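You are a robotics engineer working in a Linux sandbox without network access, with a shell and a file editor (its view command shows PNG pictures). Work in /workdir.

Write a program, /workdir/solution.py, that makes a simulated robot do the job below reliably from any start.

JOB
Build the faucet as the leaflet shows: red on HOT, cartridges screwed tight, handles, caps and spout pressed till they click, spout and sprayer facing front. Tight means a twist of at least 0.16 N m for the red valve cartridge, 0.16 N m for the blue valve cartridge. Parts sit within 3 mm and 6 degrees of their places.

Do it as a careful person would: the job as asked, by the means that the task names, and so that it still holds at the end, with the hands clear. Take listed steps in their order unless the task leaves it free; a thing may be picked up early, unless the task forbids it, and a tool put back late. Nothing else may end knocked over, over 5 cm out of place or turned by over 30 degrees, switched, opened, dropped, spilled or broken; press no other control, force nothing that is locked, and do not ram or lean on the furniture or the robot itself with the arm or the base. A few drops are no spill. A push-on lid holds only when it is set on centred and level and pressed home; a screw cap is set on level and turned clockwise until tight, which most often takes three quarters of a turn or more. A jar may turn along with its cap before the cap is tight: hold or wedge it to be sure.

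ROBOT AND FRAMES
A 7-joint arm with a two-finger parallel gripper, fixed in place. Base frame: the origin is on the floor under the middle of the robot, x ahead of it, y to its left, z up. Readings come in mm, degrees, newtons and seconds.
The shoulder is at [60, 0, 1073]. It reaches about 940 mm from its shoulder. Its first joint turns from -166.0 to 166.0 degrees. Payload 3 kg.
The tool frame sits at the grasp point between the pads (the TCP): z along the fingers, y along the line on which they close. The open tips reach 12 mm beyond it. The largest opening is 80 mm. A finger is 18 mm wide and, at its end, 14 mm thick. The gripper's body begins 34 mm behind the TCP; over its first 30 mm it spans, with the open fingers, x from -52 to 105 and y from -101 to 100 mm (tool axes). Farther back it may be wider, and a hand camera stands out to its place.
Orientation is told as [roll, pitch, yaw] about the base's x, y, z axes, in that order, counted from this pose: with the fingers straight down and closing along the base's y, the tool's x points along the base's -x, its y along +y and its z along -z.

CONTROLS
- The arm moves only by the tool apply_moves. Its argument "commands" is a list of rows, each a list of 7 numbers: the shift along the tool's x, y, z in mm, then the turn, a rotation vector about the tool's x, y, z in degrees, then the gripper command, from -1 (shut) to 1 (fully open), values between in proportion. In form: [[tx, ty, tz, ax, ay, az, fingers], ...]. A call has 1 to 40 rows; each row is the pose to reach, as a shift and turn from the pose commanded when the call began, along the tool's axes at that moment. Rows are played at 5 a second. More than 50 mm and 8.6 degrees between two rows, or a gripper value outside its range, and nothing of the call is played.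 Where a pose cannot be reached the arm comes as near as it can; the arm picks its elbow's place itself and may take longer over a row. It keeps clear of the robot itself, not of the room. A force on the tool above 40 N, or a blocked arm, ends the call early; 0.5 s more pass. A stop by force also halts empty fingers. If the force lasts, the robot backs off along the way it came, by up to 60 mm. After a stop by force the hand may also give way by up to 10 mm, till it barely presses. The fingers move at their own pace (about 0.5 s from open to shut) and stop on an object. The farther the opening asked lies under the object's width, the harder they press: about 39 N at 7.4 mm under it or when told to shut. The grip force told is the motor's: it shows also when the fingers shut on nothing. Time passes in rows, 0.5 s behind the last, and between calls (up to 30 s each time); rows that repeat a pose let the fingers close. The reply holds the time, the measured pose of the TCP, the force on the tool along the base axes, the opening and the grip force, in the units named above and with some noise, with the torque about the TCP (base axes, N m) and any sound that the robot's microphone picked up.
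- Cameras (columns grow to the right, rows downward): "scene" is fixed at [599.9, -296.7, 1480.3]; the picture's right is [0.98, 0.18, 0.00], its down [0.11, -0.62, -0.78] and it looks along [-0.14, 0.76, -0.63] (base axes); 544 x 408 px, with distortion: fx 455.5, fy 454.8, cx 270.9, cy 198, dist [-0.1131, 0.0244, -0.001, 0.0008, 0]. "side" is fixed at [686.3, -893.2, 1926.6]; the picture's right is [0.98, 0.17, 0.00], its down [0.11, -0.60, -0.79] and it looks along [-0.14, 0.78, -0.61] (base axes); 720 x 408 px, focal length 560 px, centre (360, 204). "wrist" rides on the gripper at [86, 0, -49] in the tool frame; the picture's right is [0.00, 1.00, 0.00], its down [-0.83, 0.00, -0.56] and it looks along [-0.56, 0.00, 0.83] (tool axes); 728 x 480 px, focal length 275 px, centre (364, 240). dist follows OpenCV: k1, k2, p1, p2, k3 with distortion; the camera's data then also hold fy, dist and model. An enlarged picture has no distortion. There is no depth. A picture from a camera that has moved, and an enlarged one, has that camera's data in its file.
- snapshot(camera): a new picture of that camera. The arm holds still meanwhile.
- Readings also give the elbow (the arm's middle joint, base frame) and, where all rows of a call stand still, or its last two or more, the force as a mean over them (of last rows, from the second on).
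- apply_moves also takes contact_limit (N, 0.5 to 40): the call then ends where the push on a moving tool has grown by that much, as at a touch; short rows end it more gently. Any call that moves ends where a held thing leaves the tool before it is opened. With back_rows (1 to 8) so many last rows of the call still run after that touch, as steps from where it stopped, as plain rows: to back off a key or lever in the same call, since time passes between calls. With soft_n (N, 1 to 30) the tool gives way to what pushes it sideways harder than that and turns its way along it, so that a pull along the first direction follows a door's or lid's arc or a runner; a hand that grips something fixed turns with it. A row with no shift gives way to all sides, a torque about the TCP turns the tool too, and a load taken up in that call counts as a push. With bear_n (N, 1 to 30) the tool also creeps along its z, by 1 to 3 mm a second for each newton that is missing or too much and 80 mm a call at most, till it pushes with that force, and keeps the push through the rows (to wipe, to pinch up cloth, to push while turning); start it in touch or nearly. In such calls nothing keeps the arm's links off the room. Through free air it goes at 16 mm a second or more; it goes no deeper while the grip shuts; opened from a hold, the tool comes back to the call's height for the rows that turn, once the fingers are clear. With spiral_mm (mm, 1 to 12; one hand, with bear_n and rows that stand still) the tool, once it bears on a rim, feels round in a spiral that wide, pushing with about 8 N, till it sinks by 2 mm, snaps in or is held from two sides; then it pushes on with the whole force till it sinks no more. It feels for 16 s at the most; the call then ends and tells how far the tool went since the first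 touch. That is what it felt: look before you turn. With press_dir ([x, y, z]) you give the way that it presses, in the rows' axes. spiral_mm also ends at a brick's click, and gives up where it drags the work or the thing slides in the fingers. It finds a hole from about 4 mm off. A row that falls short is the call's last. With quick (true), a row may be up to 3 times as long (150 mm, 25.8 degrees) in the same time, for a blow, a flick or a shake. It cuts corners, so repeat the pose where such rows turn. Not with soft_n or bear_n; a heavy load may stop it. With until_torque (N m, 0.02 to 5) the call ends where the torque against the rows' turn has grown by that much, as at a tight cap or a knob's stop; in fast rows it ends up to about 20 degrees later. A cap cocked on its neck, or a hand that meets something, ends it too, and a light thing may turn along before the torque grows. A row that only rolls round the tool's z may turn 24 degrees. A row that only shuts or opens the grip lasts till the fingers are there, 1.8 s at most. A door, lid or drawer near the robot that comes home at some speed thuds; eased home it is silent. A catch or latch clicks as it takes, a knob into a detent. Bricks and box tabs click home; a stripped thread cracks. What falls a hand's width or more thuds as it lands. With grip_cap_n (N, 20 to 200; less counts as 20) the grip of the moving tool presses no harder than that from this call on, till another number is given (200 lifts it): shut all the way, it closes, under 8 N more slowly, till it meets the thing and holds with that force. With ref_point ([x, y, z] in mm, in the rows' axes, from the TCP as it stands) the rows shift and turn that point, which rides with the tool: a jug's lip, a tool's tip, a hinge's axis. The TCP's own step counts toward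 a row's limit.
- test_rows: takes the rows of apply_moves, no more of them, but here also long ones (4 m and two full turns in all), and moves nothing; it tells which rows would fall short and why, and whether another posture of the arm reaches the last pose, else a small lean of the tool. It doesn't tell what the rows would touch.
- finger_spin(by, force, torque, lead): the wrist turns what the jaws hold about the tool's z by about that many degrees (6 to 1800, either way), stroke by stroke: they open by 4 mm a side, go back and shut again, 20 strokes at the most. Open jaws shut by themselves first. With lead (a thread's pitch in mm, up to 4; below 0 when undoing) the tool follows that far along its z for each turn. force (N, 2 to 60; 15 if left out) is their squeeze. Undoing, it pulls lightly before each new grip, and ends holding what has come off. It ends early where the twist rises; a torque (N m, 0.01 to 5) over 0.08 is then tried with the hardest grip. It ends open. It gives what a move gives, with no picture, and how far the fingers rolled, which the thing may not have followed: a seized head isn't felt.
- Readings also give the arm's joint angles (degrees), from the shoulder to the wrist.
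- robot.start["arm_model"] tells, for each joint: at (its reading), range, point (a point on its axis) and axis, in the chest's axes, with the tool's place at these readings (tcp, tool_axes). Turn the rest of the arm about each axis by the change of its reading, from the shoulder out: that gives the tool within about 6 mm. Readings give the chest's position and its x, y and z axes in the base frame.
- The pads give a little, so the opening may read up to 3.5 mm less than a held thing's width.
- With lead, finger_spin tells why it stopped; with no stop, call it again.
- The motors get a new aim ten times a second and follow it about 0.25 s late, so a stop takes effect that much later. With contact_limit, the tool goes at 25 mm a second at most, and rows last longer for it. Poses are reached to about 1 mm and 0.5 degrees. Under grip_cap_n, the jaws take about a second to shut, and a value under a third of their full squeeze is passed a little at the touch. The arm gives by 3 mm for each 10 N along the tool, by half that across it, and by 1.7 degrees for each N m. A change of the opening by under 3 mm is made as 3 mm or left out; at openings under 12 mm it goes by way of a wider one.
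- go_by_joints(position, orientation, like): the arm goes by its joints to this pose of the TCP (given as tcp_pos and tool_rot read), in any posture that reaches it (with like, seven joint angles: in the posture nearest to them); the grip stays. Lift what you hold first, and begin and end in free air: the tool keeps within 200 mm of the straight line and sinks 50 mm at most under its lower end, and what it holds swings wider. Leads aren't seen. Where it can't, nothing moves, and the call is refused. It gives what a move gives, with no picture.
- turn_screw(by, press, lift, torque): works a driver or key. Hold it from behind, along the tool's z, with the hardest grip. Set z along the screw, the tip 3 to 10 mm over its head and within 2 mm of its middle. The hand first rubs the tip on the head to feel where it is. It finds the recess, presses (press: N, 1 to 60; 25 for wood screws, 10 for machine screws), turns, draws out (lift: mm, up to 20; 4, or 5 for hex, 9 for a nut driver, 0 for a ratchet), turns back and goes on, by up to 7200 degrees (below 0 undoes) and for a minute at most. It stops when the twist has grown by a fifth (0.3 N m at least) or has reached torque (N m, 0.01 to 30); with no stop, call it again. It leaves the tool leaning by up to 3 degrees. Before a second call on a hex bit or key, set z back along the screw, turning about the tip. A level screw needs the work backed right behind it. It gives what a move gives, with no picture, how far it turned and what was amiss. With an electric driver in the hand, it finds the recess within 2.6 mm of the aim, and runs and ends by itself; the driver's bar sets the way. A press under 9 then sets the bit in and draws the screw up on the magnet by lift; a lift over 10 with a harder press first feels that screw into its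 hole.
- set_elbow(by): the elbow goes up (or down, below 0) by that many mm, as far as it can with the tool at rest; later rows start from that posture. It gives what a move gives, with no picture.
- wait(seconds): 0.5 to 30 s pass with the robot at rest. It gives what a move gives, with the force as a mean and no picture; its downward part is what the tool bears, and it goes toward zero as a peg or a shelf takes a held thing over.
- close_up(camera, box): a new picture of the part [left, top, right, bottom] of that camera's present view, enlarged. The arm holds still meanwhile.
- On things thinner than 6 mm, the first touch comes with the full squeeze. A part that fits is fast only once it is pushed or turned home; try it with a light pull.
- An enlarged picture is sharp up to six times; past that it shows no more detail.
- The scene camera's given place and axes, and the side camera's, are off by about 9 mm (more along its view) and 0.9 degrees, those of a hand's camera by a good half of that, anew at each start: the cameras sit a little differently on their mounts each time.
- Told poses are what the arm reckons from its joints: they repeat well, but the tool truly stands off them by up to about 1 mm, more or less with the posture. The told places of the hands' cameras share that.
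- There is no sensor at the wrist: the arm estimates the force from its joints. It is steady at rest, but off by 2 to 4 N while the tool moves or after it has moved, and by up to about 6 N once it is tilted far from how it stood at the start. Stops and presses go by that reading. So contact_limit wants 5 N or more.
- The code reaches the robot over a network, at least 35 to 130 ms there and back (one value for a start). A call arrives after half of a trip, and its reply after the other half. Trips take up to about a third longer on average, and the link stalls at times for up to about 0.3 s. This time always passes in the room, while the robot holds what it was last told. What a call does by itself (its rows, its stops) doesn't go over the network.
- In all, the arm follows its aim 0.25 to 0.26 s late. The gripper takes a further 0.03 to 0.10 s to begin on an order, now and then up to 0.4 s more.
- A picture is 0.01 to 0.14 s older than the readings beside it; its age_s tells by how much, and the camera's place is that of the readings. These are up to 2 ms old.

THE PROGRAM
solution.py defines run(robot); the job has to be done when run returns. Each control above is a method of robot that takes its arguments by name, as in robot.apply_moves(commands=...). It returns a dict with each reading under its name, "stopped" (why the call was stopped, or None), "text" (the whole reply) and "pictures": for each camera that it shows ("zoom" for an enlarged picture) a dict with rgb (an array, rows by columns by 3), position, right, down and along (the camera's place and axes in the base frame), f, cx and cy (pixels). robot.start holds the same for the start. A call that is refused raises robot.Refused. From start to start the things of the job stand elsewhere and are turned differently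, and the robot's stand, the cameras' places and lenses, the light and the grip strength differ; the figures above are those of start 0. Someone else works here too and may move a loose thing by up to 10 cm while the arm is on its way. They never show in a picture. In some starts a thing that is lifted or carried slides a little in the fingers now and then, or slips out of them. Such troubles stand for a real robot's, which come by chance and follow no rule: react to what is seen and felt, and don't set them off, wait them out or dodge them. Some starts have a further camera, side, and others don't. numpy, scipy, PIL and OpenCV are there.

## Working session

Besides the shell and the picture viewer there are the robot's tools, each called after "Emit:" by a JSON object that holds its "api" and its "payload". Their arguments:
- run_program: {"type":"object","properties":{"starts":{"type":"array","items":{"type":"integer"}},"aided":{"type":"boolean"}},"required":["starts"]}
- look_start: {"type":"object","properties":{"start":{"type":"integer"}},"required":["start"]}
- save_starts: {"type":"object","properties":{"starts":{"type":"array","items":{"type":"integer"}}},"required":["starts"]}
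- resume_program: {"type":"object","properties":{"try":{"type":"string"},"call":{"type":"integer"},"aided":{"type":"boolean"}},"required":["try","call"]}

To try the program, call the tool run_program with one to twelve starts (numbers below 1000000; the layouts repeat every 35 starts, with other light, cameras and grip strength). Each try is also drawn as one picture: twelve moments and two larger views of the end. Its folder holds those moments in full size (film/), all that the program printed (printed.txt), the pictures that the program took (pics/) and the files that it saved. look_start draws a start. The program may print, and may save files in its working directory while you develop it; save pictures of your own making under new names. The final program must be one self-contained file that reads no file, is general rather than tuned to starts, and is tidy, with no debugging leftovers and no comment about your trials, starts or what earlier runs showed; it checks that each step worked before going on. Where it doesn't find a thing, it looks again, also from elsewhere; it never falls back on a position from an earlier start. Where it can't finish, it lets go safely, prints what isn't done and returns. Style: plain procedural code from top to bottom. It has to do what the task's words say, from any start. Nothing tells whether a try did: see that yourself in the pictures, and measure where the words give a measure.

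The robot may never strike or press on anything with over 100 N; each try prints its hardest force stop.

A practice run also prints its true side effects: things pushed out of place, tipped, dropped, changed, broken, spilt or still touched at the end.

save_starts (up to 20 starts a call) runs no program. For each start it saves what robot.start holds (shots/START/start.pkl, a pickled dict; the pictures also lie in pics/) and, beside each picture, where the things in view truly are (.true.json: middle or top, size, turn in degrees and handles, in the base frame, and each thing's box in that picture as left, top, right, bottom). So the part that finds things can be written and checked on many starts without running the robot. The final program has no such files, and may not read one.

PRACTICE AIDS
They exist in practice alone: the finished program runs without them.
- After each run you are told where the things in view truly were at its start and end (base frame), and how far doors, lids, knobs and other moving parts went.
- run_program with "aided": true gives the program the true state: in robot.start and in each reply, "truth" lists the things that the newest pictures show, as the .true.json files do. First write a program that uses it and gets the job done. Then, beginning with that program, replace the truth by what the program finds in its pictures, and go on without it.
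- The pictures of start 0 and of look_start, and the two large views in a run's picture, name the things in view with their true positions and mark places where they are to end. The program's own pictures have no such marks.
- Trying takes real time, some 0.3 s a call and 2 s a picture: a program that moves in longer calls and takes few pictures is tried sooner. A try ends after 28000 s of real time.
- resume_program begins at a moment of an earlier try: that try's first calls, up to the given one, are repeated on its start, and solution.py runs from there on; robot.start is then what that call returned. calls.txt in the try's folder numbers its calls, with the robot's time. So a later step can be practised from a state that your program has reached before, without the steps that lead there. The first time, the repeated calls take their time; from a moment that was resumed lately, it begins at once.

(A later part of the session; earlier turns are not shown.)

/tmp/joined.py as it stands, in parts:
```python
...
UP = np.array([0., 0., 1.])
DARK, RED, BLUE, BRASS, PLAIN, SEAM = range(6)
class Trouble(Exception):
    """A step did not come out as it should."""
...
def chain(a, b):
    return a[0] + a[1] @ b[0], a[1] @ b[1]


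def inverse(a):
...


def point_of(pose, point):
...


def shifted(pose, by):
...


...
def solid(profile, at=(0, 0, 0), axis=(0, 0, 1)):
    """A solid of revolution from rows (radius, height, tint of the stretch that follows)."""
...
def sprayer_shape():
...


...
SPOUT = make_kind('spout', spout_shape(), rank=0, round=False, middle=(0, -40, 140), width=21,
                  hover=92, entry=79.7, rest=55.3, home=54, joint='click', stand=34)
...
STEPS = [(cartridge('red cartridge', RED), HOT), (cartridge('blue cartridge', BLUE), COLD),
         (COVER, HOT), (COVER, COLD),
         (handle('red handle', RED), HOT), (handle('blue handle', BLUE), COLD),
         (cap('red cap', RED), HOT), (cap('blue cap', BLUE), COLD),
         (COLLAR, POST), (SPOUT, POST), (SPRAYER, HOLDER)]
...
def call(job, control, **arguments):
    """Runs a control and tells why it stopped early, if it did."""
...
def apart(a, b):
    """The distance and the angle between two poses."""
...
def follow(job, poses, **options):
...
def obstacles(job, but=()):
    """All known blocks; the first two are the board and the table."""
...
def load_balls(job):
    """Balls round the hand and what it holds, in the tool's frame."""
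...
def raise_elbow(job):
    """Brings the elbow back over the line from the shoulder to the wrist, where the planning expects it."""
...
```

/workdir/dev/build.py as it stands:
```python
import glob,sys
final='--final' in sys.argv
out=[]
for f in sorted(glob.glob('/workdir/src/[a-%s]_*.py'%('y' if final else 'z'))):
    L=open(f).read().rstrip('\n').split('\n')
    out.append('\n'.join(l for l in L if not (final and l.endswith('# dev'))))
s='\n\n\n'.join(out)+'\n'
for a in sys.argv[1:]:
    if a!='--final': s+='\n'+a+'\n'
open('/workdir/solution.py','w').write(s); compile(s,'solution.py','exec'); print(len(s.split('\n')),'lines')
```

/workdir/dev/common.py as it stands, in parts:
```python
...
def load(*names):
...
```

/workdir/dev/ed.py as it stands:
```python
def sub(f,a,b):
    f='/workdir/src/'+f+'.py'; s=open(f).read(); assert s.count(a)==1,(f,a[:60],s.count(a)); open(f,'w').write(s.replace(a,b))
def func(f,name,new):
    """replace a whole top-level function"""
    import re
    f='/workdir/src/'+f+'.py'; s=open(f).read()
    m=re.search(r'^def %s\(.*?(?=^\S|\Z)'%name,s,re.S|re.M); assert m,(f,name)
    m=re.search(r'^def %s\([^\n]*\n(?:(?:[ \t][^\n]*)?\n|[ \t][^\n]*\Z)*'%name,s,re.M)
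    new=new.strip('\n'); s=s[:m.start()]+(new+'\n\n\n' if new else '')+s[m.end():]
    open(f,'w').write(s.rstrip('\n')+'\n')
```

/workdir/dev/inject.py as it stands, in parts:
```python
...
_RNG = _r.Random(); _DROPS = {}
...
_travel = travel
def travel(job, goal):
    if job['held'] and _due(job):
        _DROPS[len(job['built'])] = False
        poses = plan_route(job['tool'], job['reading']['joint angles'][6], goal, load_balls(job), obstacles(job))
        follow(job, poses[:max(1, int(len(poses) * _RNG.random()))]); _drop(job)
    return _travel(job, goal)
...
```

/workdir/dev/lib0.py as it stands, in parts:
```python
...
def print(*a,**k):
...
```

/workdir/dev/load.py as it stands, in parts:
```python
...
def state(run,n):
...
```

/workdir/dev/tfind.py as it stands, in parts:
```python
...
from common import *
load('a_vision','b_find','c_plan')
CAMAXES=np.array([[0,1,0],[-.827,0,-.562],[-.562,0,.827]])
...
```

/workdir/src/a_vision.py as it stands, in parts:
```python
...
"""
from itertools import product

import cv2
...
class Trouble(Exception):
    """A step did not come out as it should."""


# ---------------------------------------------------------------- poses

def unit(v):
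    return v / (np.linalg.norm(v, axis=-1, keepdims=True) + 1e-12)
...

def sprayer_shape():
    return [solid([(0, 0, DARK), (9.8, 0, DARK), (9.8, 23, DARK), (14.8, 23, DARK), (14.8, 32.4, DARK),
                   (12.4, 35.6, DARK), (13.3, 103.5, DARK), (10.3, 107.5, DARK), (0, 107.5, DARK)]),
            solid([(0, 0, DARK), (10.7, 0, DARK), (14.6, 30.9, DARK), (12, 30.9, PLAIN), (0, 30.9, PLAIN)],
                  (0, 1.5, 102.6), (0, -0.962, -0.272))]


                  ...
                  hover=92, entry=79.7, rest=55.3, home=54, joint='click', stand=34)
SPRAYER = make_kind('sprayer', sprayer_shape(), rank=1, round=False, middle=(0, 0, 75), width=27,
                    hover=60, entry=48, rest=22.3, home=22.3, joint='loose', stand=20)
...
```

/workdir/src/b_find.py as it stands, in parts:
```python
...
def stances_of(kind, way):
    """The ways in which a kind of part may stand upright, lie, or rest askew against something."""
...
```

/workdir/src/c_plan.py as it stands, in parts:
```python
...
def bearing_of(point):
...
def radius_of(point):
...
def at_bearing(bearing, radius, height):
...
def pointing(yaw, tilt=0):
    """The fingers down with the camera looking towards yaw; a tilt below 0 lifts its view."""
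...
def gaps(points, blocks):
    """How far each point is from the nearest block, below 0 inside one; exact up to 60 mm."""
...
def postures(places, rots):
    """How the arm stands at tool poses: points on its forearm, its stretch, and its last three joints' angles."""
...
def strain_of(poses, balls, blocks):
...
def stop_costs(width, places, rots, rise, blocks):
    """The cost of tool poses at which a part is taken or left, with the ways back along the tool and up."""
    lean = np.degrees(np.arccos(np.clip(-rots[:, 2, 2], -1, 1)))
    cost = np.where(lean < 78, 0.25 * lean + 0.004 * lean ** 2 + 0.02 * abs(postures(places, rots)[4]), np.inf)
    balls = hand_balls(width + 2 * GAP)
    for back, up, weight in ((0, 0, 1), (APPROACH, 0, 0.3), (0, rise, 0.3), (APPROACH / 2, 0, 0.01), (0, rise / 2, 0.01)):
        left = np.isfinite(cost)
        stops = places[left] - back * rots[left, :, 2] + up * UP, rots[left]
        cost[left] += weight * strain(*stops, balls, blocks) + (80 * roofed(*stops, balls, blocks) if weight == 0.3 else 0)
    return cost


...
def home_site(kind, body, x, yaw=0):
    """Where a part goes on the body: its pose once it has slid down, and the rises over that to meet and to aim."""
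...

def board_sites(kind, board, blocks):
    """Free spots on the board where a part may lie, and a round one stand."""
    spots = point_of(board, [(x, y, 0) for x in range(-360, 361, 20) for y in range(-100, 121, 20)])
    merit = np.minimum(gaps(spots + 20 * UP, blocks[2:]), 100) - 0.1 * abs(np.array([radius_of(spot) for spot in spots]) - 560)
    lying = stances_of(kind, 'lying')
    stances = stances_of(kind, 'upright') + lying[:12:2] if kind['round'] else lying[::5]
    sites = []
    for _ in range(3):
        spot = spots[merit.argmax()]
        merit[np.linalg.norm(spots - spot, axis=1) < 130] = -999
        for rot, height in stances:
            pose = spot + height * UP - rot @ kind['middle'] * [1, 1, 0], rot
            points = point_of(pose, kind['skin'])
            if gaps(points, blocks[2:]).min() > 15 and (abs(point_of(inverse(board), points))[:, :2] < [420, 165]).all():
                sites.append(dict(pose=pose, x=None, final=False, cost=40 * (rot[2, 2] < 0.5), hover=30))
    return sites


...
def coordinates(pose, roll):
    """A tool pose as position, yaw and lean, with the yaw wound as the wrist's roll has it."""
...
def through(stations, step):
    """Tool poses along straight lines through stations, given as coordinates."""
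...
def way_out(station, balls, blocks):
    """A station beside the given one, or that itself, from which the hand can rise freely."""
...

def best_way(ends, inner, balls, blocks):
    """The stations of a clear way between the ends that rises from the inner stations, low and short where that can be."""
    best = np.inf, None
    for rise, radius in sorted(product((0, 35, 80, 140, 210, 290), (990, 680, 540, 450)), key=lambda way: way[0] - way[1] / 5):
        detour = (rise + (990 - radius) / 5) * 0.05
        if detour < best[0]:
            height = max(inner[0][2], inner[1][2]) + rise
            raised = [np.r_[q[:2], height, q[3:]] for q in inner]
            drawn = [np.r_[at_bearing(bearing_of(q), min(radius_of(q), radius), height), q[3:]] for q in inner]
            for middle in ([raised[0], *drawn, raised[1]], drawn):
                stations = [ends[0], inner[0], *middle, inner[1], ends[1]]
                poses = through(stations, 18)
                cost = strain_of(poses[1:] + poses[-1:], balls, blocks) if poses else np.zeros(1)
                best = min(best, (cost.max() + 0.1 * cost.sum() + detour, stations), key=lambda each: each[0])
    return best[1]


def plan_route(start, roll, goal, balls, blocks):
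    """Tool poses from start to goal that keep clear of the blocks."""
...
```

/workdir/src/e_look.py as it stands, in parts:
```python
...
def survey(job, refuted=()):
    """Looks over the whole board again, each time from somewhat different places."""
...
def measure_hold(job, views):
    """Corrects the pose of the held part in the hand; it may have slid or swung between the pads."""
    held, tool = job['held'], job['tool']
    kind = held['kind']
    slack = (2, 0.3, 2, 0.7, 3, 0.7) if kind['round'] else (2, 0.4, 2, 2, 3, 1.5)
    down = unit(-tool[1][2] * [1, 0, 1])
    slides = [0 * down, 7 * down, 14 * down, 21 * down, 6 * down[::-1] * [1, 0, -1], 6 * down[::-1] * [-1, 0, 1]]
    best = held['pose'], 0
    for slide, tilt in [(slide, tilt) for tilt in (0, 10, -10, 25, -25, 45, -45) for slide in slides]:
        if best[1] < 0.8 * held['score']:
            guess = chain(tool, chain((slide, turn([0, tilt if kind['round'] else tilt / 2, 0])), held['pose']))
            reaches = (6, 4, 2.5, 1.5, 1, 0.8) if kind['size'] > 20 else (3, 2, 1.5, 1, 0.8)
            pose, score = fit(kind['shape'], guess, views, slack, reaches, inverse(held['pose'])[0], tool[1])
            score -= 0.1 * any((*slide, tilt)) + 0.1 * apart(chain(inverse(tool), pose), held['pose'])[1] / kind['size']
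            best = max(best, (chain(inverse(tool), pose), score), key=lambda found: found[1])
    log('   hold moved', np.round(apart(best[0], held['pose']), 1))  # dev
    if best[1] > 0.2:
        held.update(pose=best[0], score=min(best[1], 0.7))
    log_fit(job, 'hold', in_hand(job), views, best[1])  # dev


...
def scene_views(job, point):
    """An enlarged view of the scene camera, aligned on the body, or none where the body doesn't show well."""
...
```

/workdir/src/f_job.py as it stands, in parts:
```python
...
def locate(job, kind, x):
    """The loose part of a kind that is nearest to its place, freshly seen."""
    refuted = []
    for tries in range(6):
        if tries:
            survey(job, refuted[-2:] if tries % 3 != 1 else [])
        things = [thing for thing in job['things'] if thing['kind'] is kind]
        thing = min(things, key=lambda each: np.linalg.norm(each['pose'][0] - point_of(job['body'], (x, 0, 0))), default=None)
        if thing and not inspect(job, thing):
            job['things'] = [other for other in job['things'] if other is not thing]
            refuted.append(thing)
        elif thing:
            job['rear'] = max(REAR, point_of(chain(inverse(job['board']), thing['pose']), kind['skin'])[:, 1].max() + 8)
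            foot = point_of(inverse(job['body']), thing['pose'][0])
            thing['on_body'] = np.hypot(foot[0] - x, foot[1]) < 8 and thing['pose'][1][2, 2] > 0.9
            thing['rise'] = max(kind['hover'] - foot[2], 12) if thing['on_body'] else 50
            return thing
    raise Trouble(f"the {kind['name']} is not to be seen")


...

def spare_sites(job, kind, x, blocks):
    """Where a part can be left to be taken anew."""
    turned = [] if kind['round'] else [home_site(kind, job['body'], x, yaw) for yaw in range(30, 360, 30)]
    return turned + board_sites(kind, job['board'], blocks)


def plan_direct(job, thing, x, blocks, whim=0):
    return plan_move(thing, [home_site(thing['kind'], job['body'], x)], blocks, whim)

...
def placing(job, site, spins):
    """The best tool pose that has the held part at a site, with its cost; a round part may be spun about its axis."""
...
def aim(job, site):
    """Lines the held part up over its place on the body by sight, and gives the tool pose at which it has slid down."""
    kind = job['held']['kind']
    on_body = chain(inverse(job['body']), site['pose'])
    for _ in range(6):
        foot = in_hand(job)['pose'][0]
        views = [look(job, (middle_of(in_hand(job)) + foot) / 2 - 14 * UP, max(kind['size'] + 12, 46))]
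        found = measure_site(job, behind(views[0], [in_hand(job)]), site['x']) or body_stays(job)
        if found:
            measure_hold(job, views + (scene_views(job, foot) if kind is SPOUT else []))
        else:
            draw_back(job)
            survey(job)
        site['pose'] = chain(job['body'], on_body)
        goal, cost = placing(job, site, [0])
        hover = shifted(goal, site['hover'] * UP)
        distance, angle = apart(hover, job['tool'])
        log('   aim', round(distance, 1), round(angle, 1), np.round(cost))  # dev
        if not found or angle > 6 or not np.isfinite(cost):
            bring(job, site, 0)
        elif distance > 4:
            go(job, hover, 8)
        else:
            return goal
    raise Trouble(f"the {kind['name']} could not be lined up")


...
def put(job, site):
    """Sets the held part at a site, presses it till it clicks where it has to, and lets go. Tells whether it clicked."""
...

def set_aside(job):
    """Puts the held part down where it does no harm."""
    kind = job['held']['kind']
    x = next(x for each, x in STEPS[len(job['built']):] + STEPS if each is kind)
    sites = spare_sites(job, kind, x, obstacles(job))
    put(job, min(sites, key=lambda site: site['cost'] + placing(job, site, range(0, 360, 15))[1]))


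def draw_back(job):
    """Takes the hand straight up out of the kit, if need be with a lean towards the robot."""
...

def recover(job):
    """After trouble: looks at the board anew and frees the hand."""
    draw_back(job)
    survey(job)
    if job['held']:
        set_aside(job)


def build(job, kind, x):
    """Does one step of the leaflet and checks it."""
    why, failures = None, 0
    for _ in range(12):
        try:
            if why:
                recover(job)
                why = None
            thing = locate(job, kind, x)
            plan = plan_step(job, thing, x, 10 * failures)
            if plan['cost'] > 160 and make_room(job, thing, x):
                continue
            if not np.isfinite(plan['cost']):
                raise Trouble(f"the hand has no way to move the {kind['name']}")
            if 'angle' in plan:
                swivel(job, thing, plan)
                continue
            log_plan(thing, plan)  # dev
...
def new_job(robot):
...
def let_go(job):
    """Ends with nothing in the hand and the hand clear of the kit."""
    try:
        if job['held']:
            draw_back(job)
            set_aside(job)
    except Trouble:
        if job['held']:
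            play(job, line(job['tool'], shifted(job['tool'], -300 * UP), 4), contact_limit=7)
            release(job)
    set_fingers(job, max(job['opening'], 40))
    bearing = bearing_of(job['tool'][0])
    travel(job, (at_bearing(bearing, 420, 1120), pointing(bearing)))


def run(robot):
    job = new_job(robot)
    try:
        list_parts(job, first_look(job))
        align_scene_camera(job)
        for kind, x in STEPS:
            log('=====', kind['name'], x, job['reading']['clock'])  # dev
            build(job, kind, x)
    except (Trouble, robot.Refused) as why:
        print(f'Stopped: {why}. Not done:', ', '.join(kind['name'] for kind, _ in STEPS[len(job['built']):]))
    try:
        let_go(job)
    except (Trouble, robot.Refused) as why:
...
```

View /tmp/m.png

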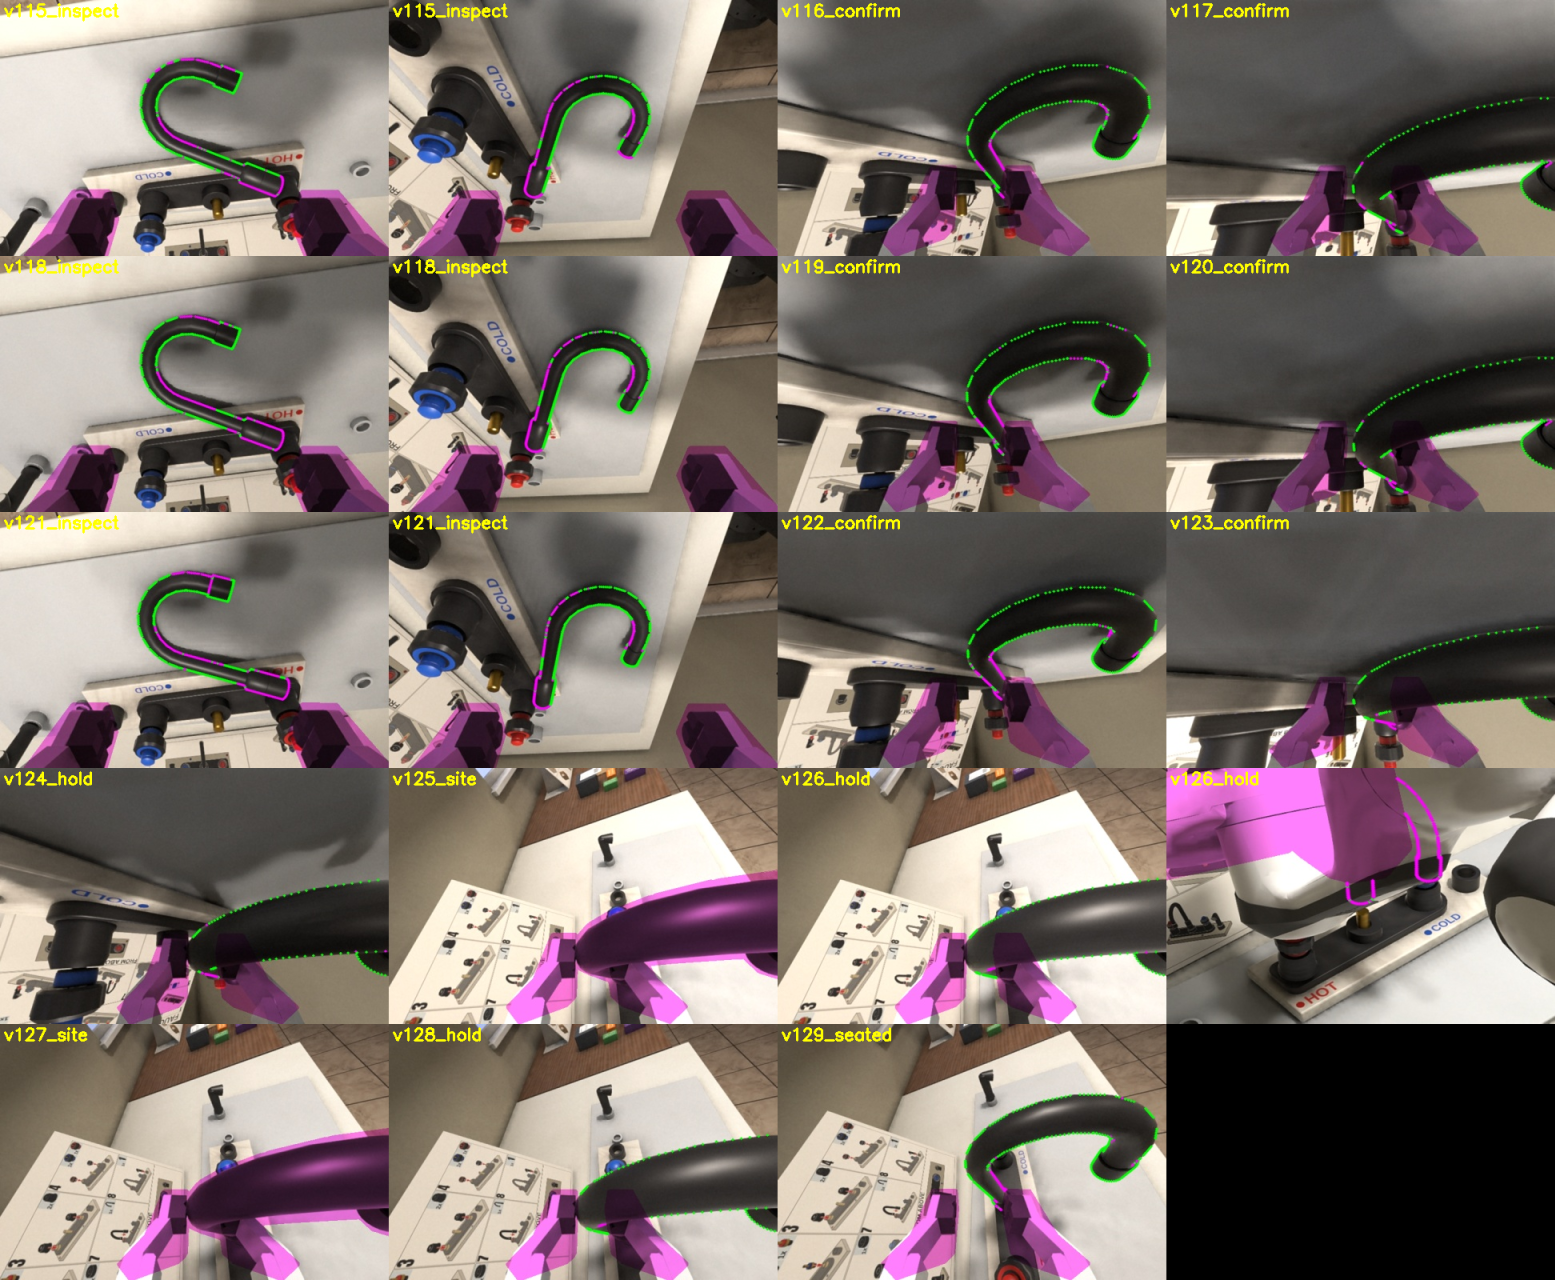

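```bash
cd /workdir && cat > /tmp/e.py <<'E'
import sys; sys.path.insert(0,'dev')
from ed import *
func('a_vision','sprayer_shape','''def sprayer_shape():
    return [solid([(0, 0, DARK), (9.4, 0, DARK), (10.4, 1, DARK), (10.4, 25.7, DARK), (14.7, 25.7, DARK), (14.7, 30.9, DARK),
                   (12.3, 34.7, DARK), (12.9, 102.7, DARK), (10.7, 106.8, DARK), (0, 106.8, DARK)]),
            solid([(0, 0, DARK), (10.6, 0, DARK), (14.3, 30.3, DARK), (12, 30.3, PLAIN), (0, 30.3, PLAIN)],
                  (0, 2.3, 101.9), (0, -0.962, -0.272))]
''')
sub('a_vision',"middle=(0, 0, 75), width=27,","middle=(0, 0, 75), width=26,")
sub('a_vision','''    """A step did not come out as it should."""
''','''    """A step did not come out as it should."""


class Lost(Exception):
    """A thing is nowhere to be seen."""
''')
sub('c_plan','''    cost = np.where(lean < 78, 0.25 * lean + 0.004 * lean ** 2 + 0.02 * abs(postures(places, rots)[4]), np.inf)
''','''    cost = 0.25 * lean + 0.004 * lean ** 2 + 10 * np.maximum(lean - 74, 0) + 0.02 * abs(postures(places, rots)[4])
    cost[lean > 88] = np.inf
''')
func('c_plan','board_sites','''def board_sites(kind, board, blocks, stances):
    """Free spots on the board where a part may rest in one of the stances."""
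    spots = point_of(board, [(x, y, 0) for x in range(-360, 361, 20) for y in range(-100, 121, 20)])
    merit = np.minimum(gaps(spots + 20 * UP, blocks[2:]), 100) - 0.1 * abs(np.array([radius_of(spot) for spot in spots]) - 560)
    sites = []
    for _ in range(3):
        spot = spots[merit.argmax()]
        merit[np.linalg.norm(spots - spot, axis=1) < 130] = -999
        for rot, height in stances:
            pose = spot + height * UP - rot @ kind['middle'] * [1, 1, 0], rot
            points = point_of(pose, kind['skin'])
            if gaps(points, blocks[2:]).min() > 15 and (abs(point_of(inverse(board), points))[:, :2] < [420, 165]).all():
                sites.append(dict(pose=pose, x=None, final=False, cost=40 * (rot[2, 2] < 0.5), hover=30))
    return sites
''')
func('f_job','spare_sites','''def spare_sites(job, kind, x, blocks):
    """Where a part can be left to be taken anew: on the board, and a tall one also turned at its place."""
    lying = stances_of(kind, 'lying')
    if kind['round']:
        return board_sites(kind, job['board'], blocks, stances_of(kind, 'upright') + lying[:12:2])
    turned = [home_site(kind, job['body'], x, yaw) for yaw in range(30, 360, 30)]
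    return turned + board_sites(kind, job['board'], blocks, lying[::5])
''')
func('f_job','set_aside','''def set_aside(job):
    """Puts the held part down where it does no harm; at the worst just as it hangs from the upright hand."""
    kind, (place, rot), blocks = job['held']['kind'], job['held']['pose'], obstacles(job)
    x = next(x for each, x in STEPS[len(job['built']):] + STEPS if each is kind)
    height = max(point_of((place, rot), kind['skin'])[:, 2].max(), 15) - place[2]
    hanging = board_sites(kind, job['board'], blocks, [(pointing(yaw) @ rot, height) for yaw in range(0, 360, 45)])
    sites = spare_sites(job, kind, x, blocks) + [dict(site, cost=300) for site in hanging]
    put(job, min(sites, key=lambda site: site['cost'] + placing(job, site, range(0, 360, 15))[1]))
''')
func('f_job','recover','''def recover(job):
    """After trouble: frees the hand and looks at the board anew."""
    draw_back(job)
    if job['held']:
        set_aside(job)
        draw_back(job)
    survey(job)
''')
func('c_plan','best_way','''def best_way(ends, inner, balls, blocks, care):
    """The stations of a clear way between the ends that rises from the inner stations, low and short where that can be.

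    care is the cost of each mm by which the way is drawn in towards the robot, and so towards the table's edge.
    """
    far = max(radius_of(q) for q in inner)
    radii = [far] + [radius for radius in (720, 680, 610, 540, 450) if radius < far]
    best = np.inf, None
    for detour, rise, radius in sorted((0.05 * rise + care * (far - radius), rise, radius)
                                       for rise in (0, 35, 80, 140, 210, 290) for radius in radii):
        if detour < best[0]:
            height = max(inner[0][2], inner[1][2]) + rise
            raised = [np.r_[q[:2], height, q[3:]] for q in inner]
            drawn = [np.r_[at_bearing(bearing_of(q), min(radius_of(q), radius), height), q[3:]] for q in inner]
            for middle in ([raised[0], *drawn, raised[1]], drawn):
                stations = [ends[0], inner[0], *middle, inner[1], ends[1]]
                poses = through(stations, 18)
                cost = strain_of(poses[1:] + poses[-1:], balls, blocks) if poses else np.zeros(1)
                best = min(best, (cost.max() + 0.1 * cost.sum() + detour, stations), key=lambda each: each[0])
    return best[1]
''')
func('c_plan','plan_route','''def plan_route(start, roll, goal, balls, blocks, care):
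    """Tool poses from start to goal that keep clear of the blocks."""
    ends = [coordinates(start, roll), coordinates(goal, postures(goal[0][None], goal[1][None])[4][0])]
    stations = (best_way(ends, ends, balls, blocks, care)
                or best_way(ends, [way_out(end, balls, blocks) for end in ends], balls, blocks, care))
    if not stations:
        raise Trouble('there is no clear way for the hand')
    return through(stations, 32)
''')
func('d_move','travel','''def travel(job, goal):
    care = 0.3 if job['held'] else 0.02
    follow(job, plan_route(job['tool'], job['reading']['joint angles'][6], goal, load_balls(job), obstacles(job), care))
    raise_elbow(job)
''')
sub('f_job','''    for tries in range(6):
        if tries:
            survey''','''    for tries in range(10):
        if tries:
            survey''')
sub('f_job','''    raise Trouble(f"the {kind['name']} is not to be seen")''','''    raise Lost(f"the {kind['name']} is not to be seen")''')
sub('f_job','''    except (Trouble, robot.Refused) as why:
        print(f'Stopped''','''    except (Trouble, Lost, robot.Refused) as why:
        print(f'Stopped''')
E
python3 /tmp/e.py; sed -i 's/load_balls(job), obstacles(job))$/load_balls(job), obstacles(job), 0.3)/' dev/inject.py
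cat > /tmp/t5.py <<'E'
import sys; sys.path.insert(0,'dev')
from load import *
import time
for f in sorted(glob.glob('runs/02[24]_start*/state*.pkl'))+sorted(glob.glob('runs/025_start[0345]/state*.pkl')):
    run,n=f.split('/')[1],int(f[-7:-4]); job,thing,x=state(run,n)
    if thing['kind']['round'] or thing['pose'][1][2,2]<0.9: continue
    plan=plan_direct(job,thing,x,obstacles(job,[thing]))
    if plan['cost']>140: continue
    g=plan['grasp']; start=shifted(chain(thing['pose'],g['pose']),50*UP)
    job['things']=[t for t in job['things'] if t is not thing]; job['held']=dict(g,kind=thing['kind'],pose=inverse(g['pose'])); job['reading']=dict(grip_width=g['width'])
    goal=shifted(chain(plan['site']['pose'],g['pose']),(plan['site']['hover']+14)*UP); s='%s %s'%(run,thing['kind']['name'])
    for care in (0.02,0.3):
        t=time.time(); R=plan_route(start,postures(start[0][None],start[1][None])[4][0],goal,load_balls(job),obstacles(job),care)
        feet=point_of(inverse(job['board']),[point_of(p,job['held']['pose'][0]) for p in R]); c=strain_of(R,load_balls(job),obstacles(job))
        s+=' | rows %d y %d..%d mean %d z max %d cost %.0f %.1fs'%(len(R),feet[:,1].min(),feet[:,1].max(),feet[:,1].mean(),feet[:,2].max(),c.max(),time.time()-t)
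    print(s)
E
python3 /tmp/t5.py
```

```text
024_start20 spout | rows 16 y 91..118 mean 106 z max 142 cost 0 0.1s | rows 16 y 91..118 mean 106 z max 142 cost 0 0.1s
024_start20 sprayer | rows 9 y 76..97 mean 86 z max 74 cost 0 0.0s | rows 9 y 76..97 mean 86 z max 74 cost 0 0.0s
024_start27 spout | rows 32 y 7..117 mean 62 z max 142 cost 0 0.3s | rows 32 y 7..117 mean 62 z max 142 cost 0 0.2s
024_start27 sprayer | rows 42 y -157..104 mean -76 z max 109 cost 0 1.0s | rows 40 y 4..99 mean 38 z max 284 cost 4 0.8s
024_start29 spout | rows 28 y 69..116 mean 93 z max 142 cost 0 0.3s | rows 28 y 69..116 mean 93 z max 142 cost 0 0.2s
024_start29 sprayer | rows 39 y -95..99 mean -63 z max 74 cost 0 0.5s | rows 42 y 38..99 mean 68 z max 284 cost 0 0.3s
024_start31 spout | rows 16 y 35..108 mean 63 z max 142 cost 0 0.3s | rows 16 y 35..117 mean 76 z max 142 cost 11 0.5s
024_start31 sprayer | rows 8 y 36..96 mean 66 z max 74 cost 0 0.0s | rows 8 y 36..96 mean 66 z max 74 cost 0 0.0s
024_start33 spout | rows 16 y 65..104 mean 82 z max 144 cost 0 0.3s | rows 16 y 65..104 mean 82 z max 144 cost 0 0.4s
024_start33 sprayer | rows 8 y 95..98 mean 96 z max 74 cost 2 0.0s | rows 8 y 95..98 mean 96 z max 74 cost 2 0.0s
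025_start0 spout | rows 16 y 34..101 mean 55 z max 144 cost 0 0.3s | rows 16 y 34..101 mean 55 z max 144 cost 0 0.4s
025_start3 spout | rows 15 y 61..124 mean 97 z max 144 cost 0 0.3s | rows 15 y 61..124 mean 97 z max 144 cost 0 0.4s
025_start4 spout | rows 16 y 35..109 mean 63 z max 142 cost 0 0.3s | rows 16 y 35..109 mean 63 z max 142 cost 0 0.4s
025_start5 spout | rows 22 y 39..117 mean 82 z max 143 cost 0 0.2s | rows 22 y 39..117 mean 82 z max 143 cost 0 0.1s
```

```bash
cd /workdir && cat > /tmp/e.py <<'E'
import sys; sys.path.insert(0,'dev')
from ed import *
sub('c_plan','''    care is the cost of each mm by which the way is drawn in towards the robot, and so towards the table's edge.
    """
    far = max(radius_of(q) for q in inner)
    radii = [far] + [radius for radius in (720, 680, 610, 540, 450) if radius < far]
    best = np.inf, None
    for detour, rise, radius in sorted((0.05 * rise + care * (far - radius), rise, radius)
                                       for rise in (0, 35, 80, 140, 210, 290) for radius in radii):
        if detour''','''    With a load, ways that lead high or towards the table's edge cost more, since the load might fall.
    """
    far = max(radius_of(q) for q in inner)
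    radii = [far] + [radius for radius in (720, 680, 610, 540, 495, 450) if radius < far]
    ways = [(0.05 * rise + 0.02 * (far - radius) + loaded * (rise ** 2 + (far - radius) ** 2) / 1500, rise, radius)
            for rise in (0, 35, 80, 140, 210, 290) for radius in radii]
    best = np.inf, None
    for detour, rise, radius in sorted(ways):
        if detour''')
s=open('/workdir/src/c_plan.py').read().replace('blocks, care)','blocks, loaded)'); open('/workdir/src/c_plan.py','w').write(s)
func('d_move','travel','''def travel(job, goal):
    roll = job['reading']['joint angles'][6]
    follow(job, plan_route(job['tool'], roll, goal, load_balls(job), obstacles(job), bool(job['held'])))
    raise_elbow(job)


def high_station(job):
    bearing = bearing_of(job['tool'][0])
    return at_bearing(bearing, 500, 1120), pointing(bearing)


def unwind(job):
    """Takes the arm back to its usual posture if its first and third joints have wound up against each other."""
    if abs(job['reading']['joint angles'][2]) > 75:
        travel(job, high_station(job))
        bearing = bearing_of(job['tool'][0])
        with suppress(job['robot'].Refused):
            call(job, 'go_by_joints', position=job['tool'][0].tolist(), orientation=[0, 0, bearing],
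                 like=[bearing, 0, 0, 120, 0, 60, 0])
''')
sub('a_vision','from itertools import product\n','from contextlib import suppress\nfrom itertools import product\n')
sub('f_job','''    bearing = bearing_of(job['tool'][0])
    travel(job, (at_bearing(bearing, 420, 1120), pointing(bearing)))
''','''    travel(job, high_station(job))
''')
sub('f_job','''            thing = locate(job, kind, x)
            plan = plan_step''','''            unwind(job)
            thing = locate(job, kind, x)
            plan = plan_step''')
sub('e_look','''    held, tool = job['held'], job['tool']
    kind = held['kind']
''','''    held, tool = job['held'], job['tool']
    kind, known = held['kind'], held.get('known', held['pose'])
''')
sub('e_look','''tilt if kind['round'] else tilt / 2, 0])), held['pose']))''','''tilt if kind['round'] else tilt / 2, 0])), known))''')
sub('e_look','''reaches, inverse(held['pose'])[0], tool[1])''','''reaches, inverse(known)[0], tool[1])''')
sub('e_look','''apart(chain(inverse(tool), pose), held['pose'])[1] / kind['size']''','''apart(chain(inverse(tool), pose), known)[1] / kind['size']''')
sub('e_look','''        held.update(pose=best[0], score=min(best[1], 0.7))
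''','''        # Later fits start from the first one, unless the part has plainly slid, so that their errors don't add up.
        stays = 'known' in held and max(apart(best[0], known)) < 7
        held.update(pose=best[0], score=min(best[1], 0.7), known=known if stays else best[0])
''')
sub('f_job','''(scene_views(job, foot) if kind is SPOUT else [])''','''(scene_views(job, foot) if not kind['round'] else [])''')
E
python3 /tmp/e.py; sed -i 's/obstacles(job), 0.3)/obstacles(job), True)/' dev/inject.py; sed -i 's/for care in (0.02,0.3)/for care in (0,1)/' /tmp/t5.py; python3 /tmp/t5.py | grep -E "27|29|31"; awk '$2>340 && $2<352' runs/025_start1/calls.txt
cat > dev/resume.py <<'E'
# usage: resume.py RUN STATE  -> prints code that restores the job's knowledge
import sys,pickle,glob,numpy as np
run,n=sys.argv[1],int(sys.argv[2]); s=pickle.load(open('/workdir/runs/%s/state%03d.pkl'%(run,n),'rb'))
L=open('/workdir/runs/%s/log.txt'%run).read().split('\n')
m=lambda k:[float(x) for x in [l for l in L if l.startswith(k)][-1].split('[')[-1].split(']')[0].split()]
P=lambda p:'(np.array(%s), np.array(%s))'%(p[0].tolist(),p[1].tolist())
print('''def restored(robot):
    robot.start['pictures'] = {name: robot.snapshot(camera=name)['pictures'][name] for name in ('wrist', 'scene')}
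    job = new_job(robot); K = {k['name']: k for k, _ in STEPS}
    job.update(body=%s, board=%s, rear=%s, built=STEPS[:%d], surveys=1)
    job['things'] = [%s]
    job['lenses']['wrist']['mount'][:] = %s; job['lenses']['scene']['mount'][:] = %s
    return job
'''%(P(s['body']),P(s['board']),float(s['rear']),s['built'],', '.join('dict(kind=K[%r], pose=%s, score=0.7, rise=50)'%(t['kind'],P(t['pose'])) for t in s['things']),m('calibrate'),m('scene')))
E
ls runs/025_start1/state* | head -5
```

```text
024_start27 spout | rows 32 y 7..117 mean 62 z max 142 cost 0 0.2s | rows 32 y 7..117 mean 62 z max 142 cost 0 0.2s
024_start27 sprayer | rows 42 y -157..104 mean -76 z max 109 cost 0 1.3s | rows 40 y 4..99 mean 38 z max 284 cost 4 1.2s
024_start29 spout | rows 28 y 69..116 mean 93 z max 142 cost 0 0.3s | rows 28 y 69..116 mean 93 z max 142 cost 0 0.2s
024_start29 sprayer | rows 39 y -95..99 mean -63 z max 74 cost 0 0.5s | rows 39 y -12..99 mean 11 z max 154 cost 1 0.6s
024_start31 spout | rows 16 y 35..108 mean 63 z max 142 cost 0 0.3s | rows 16 y 35..108 mean 63 z max 142 cost 0 0.2s
024_start31 sprayer | rows 8 y 36..96 mean 66 z max 74 cost 0 0.0s | rows 8 y 36..96 mean 66 z max 74 cost 0 0.0s
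134 342.6 s finger_spin
135 344.2 s apply_moves
136 344.2 s close_up
137 345.5 s apply_moves
138 349.4 s apply_moves
139 351.2 s apply_moves
runs/025_start1/state001.pkl
runs/025_start1/state005.pkl
runs/025_start1/state009.pkl
runs/025_start1/state019.pkl
runs/025_start1/state029.pkl
```

```bash
cd /workdir && python3 dev/build.py "$(python3 dev/resume.py 025_start1 19)
def run(robot):
    job = restored(robot)
    unwind(job); print(job['reading']['text'])
    locate(job, *STEPS[1]); print(job['reading']['joint angles'])
"
```

```text
1778 lines
```

Emit:
{"api": "resume_program", "payload": {"try": "025_start1", "call": 136, "aided": true}}

```text
start 1: the program ran to its end; ended at 363 s after 10 calls; force stops 0; side effects: none; picture: runs/026_start1/film.png
truly, at the start (base frame, mm): faucet body middle [453.0, -356.0, 792.0], turned -137.0 degrees; valve cover middle [356.0, -201.0, 770.0], turned 132.0 degrees; valve cover middle [109.0, -451.0, 770.0], turned 11.0 degrees; spout collar middle [648.0, -314.0, 761.0], turned -156.0 degrees; side sprayer middle [240.0, -626.0, 808.0], turned -137.0 degrees; red valve cartridge middle [631.0, -222.0, 767.0], turned -166.0 degrees; red ringed handle middle [532.0, -111.0, 771.0], turned -137.0 degrees; red index cap middle [455.0, -183.0, 759.0], turned -137.0 degrees; blue valve cartridge middle [305.0, -549.0, 778.0], turned -137.0 degrees; blue ringed handle middle [203.0, -418.0, 771.0], turned -137.0 degrees; blue index cap middle [274.0, -370.0, 759.0], turned -13.0 degrees; gooseneck spout middle [722.0, -130.0, 860.0], turned -137.0 degrees; gray kit board middle [426.0, -327.0, 763.0], turned -137.0 degrees; faucet leaflet middle [586.0, -639.0, 873.0], turned -130.0 degrees
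truly, at the end (base frame, mm): faucet body middle [453.0, -356.0, 792.0], turned -137.0 degrees; valve cover middle [356.0, -201.0, 770.0], turned 132.0 degrees; valve cover middle [109.0, -451.0, 770.0], turned 11.0 degrees; spout collar middle [648.0, -314.0, 761.0], turned -156.0 degrees; side sprayer middle [240.0, -626.0, 808.0], turned -137.0 degrees; red valve cartridge middle [551.0, -263.0, 815.0], turned 101.0 degrees; red ringed handle middle [532.0, -111.0, 771.0], turned -137.0 degrees; red index cap middle [455.0, -183.0, 759.0], turned -137.0 degrees; blue valve cartridge middle [305.0, -549.0, 778.0], turned -137.0 degrees; blue ringed handle middle [203.0, -418.0, 771.0], turned -137.0 degrees; blue index cap middle [274.0, -370.0, 759.0], turned -13.0 degrees; gooseneck spout middle [722.0, -130.0, 860.0], turned -137.0 degrees; gray kit board middle [426.0, -327.0, 763.0], turned -137.0 degrees; faucet leaflet middle [586.0, -639.0, 873.0], turned -130.0 degrees
clock: 352.5
tcp_pos: [501.0, -236.1, 1121.0]
tool_rot: [-0.2, -0.2, -28.4]
contact_force: [0.0, -1.1, -0.5]
torque: [0.06, 0.07, 0.0]
grip_width: 41.3
finger_force: 0.0
joint angles: [-27.4, -10.2, -0.7, 122.7, -0.3, 67.3, 0.5]
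elbow: [81.8, -12.9, 1399.0]
chest position: [-0.2, -0.1, 1073.2]
chest axes: [[1.0, 0.0, 0.0], [0.0, 1.0, 0.0], [0.0, 0.0, 1.0]]
[-70.4, 26.2, 4.2, 116.5, -2.6, 37.4, -88.4]
```

```bash
cd /workdir && cat > /tmp/x.py <<'E'
P_ROUND = 0
_RNG.choice = lambda a: 'carry'
_build = build
def build(job, kind, x):
    try:
        _build(job, kind, x)
    except (Trouble, Lost) as why:
        if kind is not SPOUT or job['held']: raise
        print('spout failed:', why); job['built'].append((kind, x))
E
python3 dev/build.py "$(cat dev/inject.py /tmp/x.py)"
```

```text
1807 lines
```

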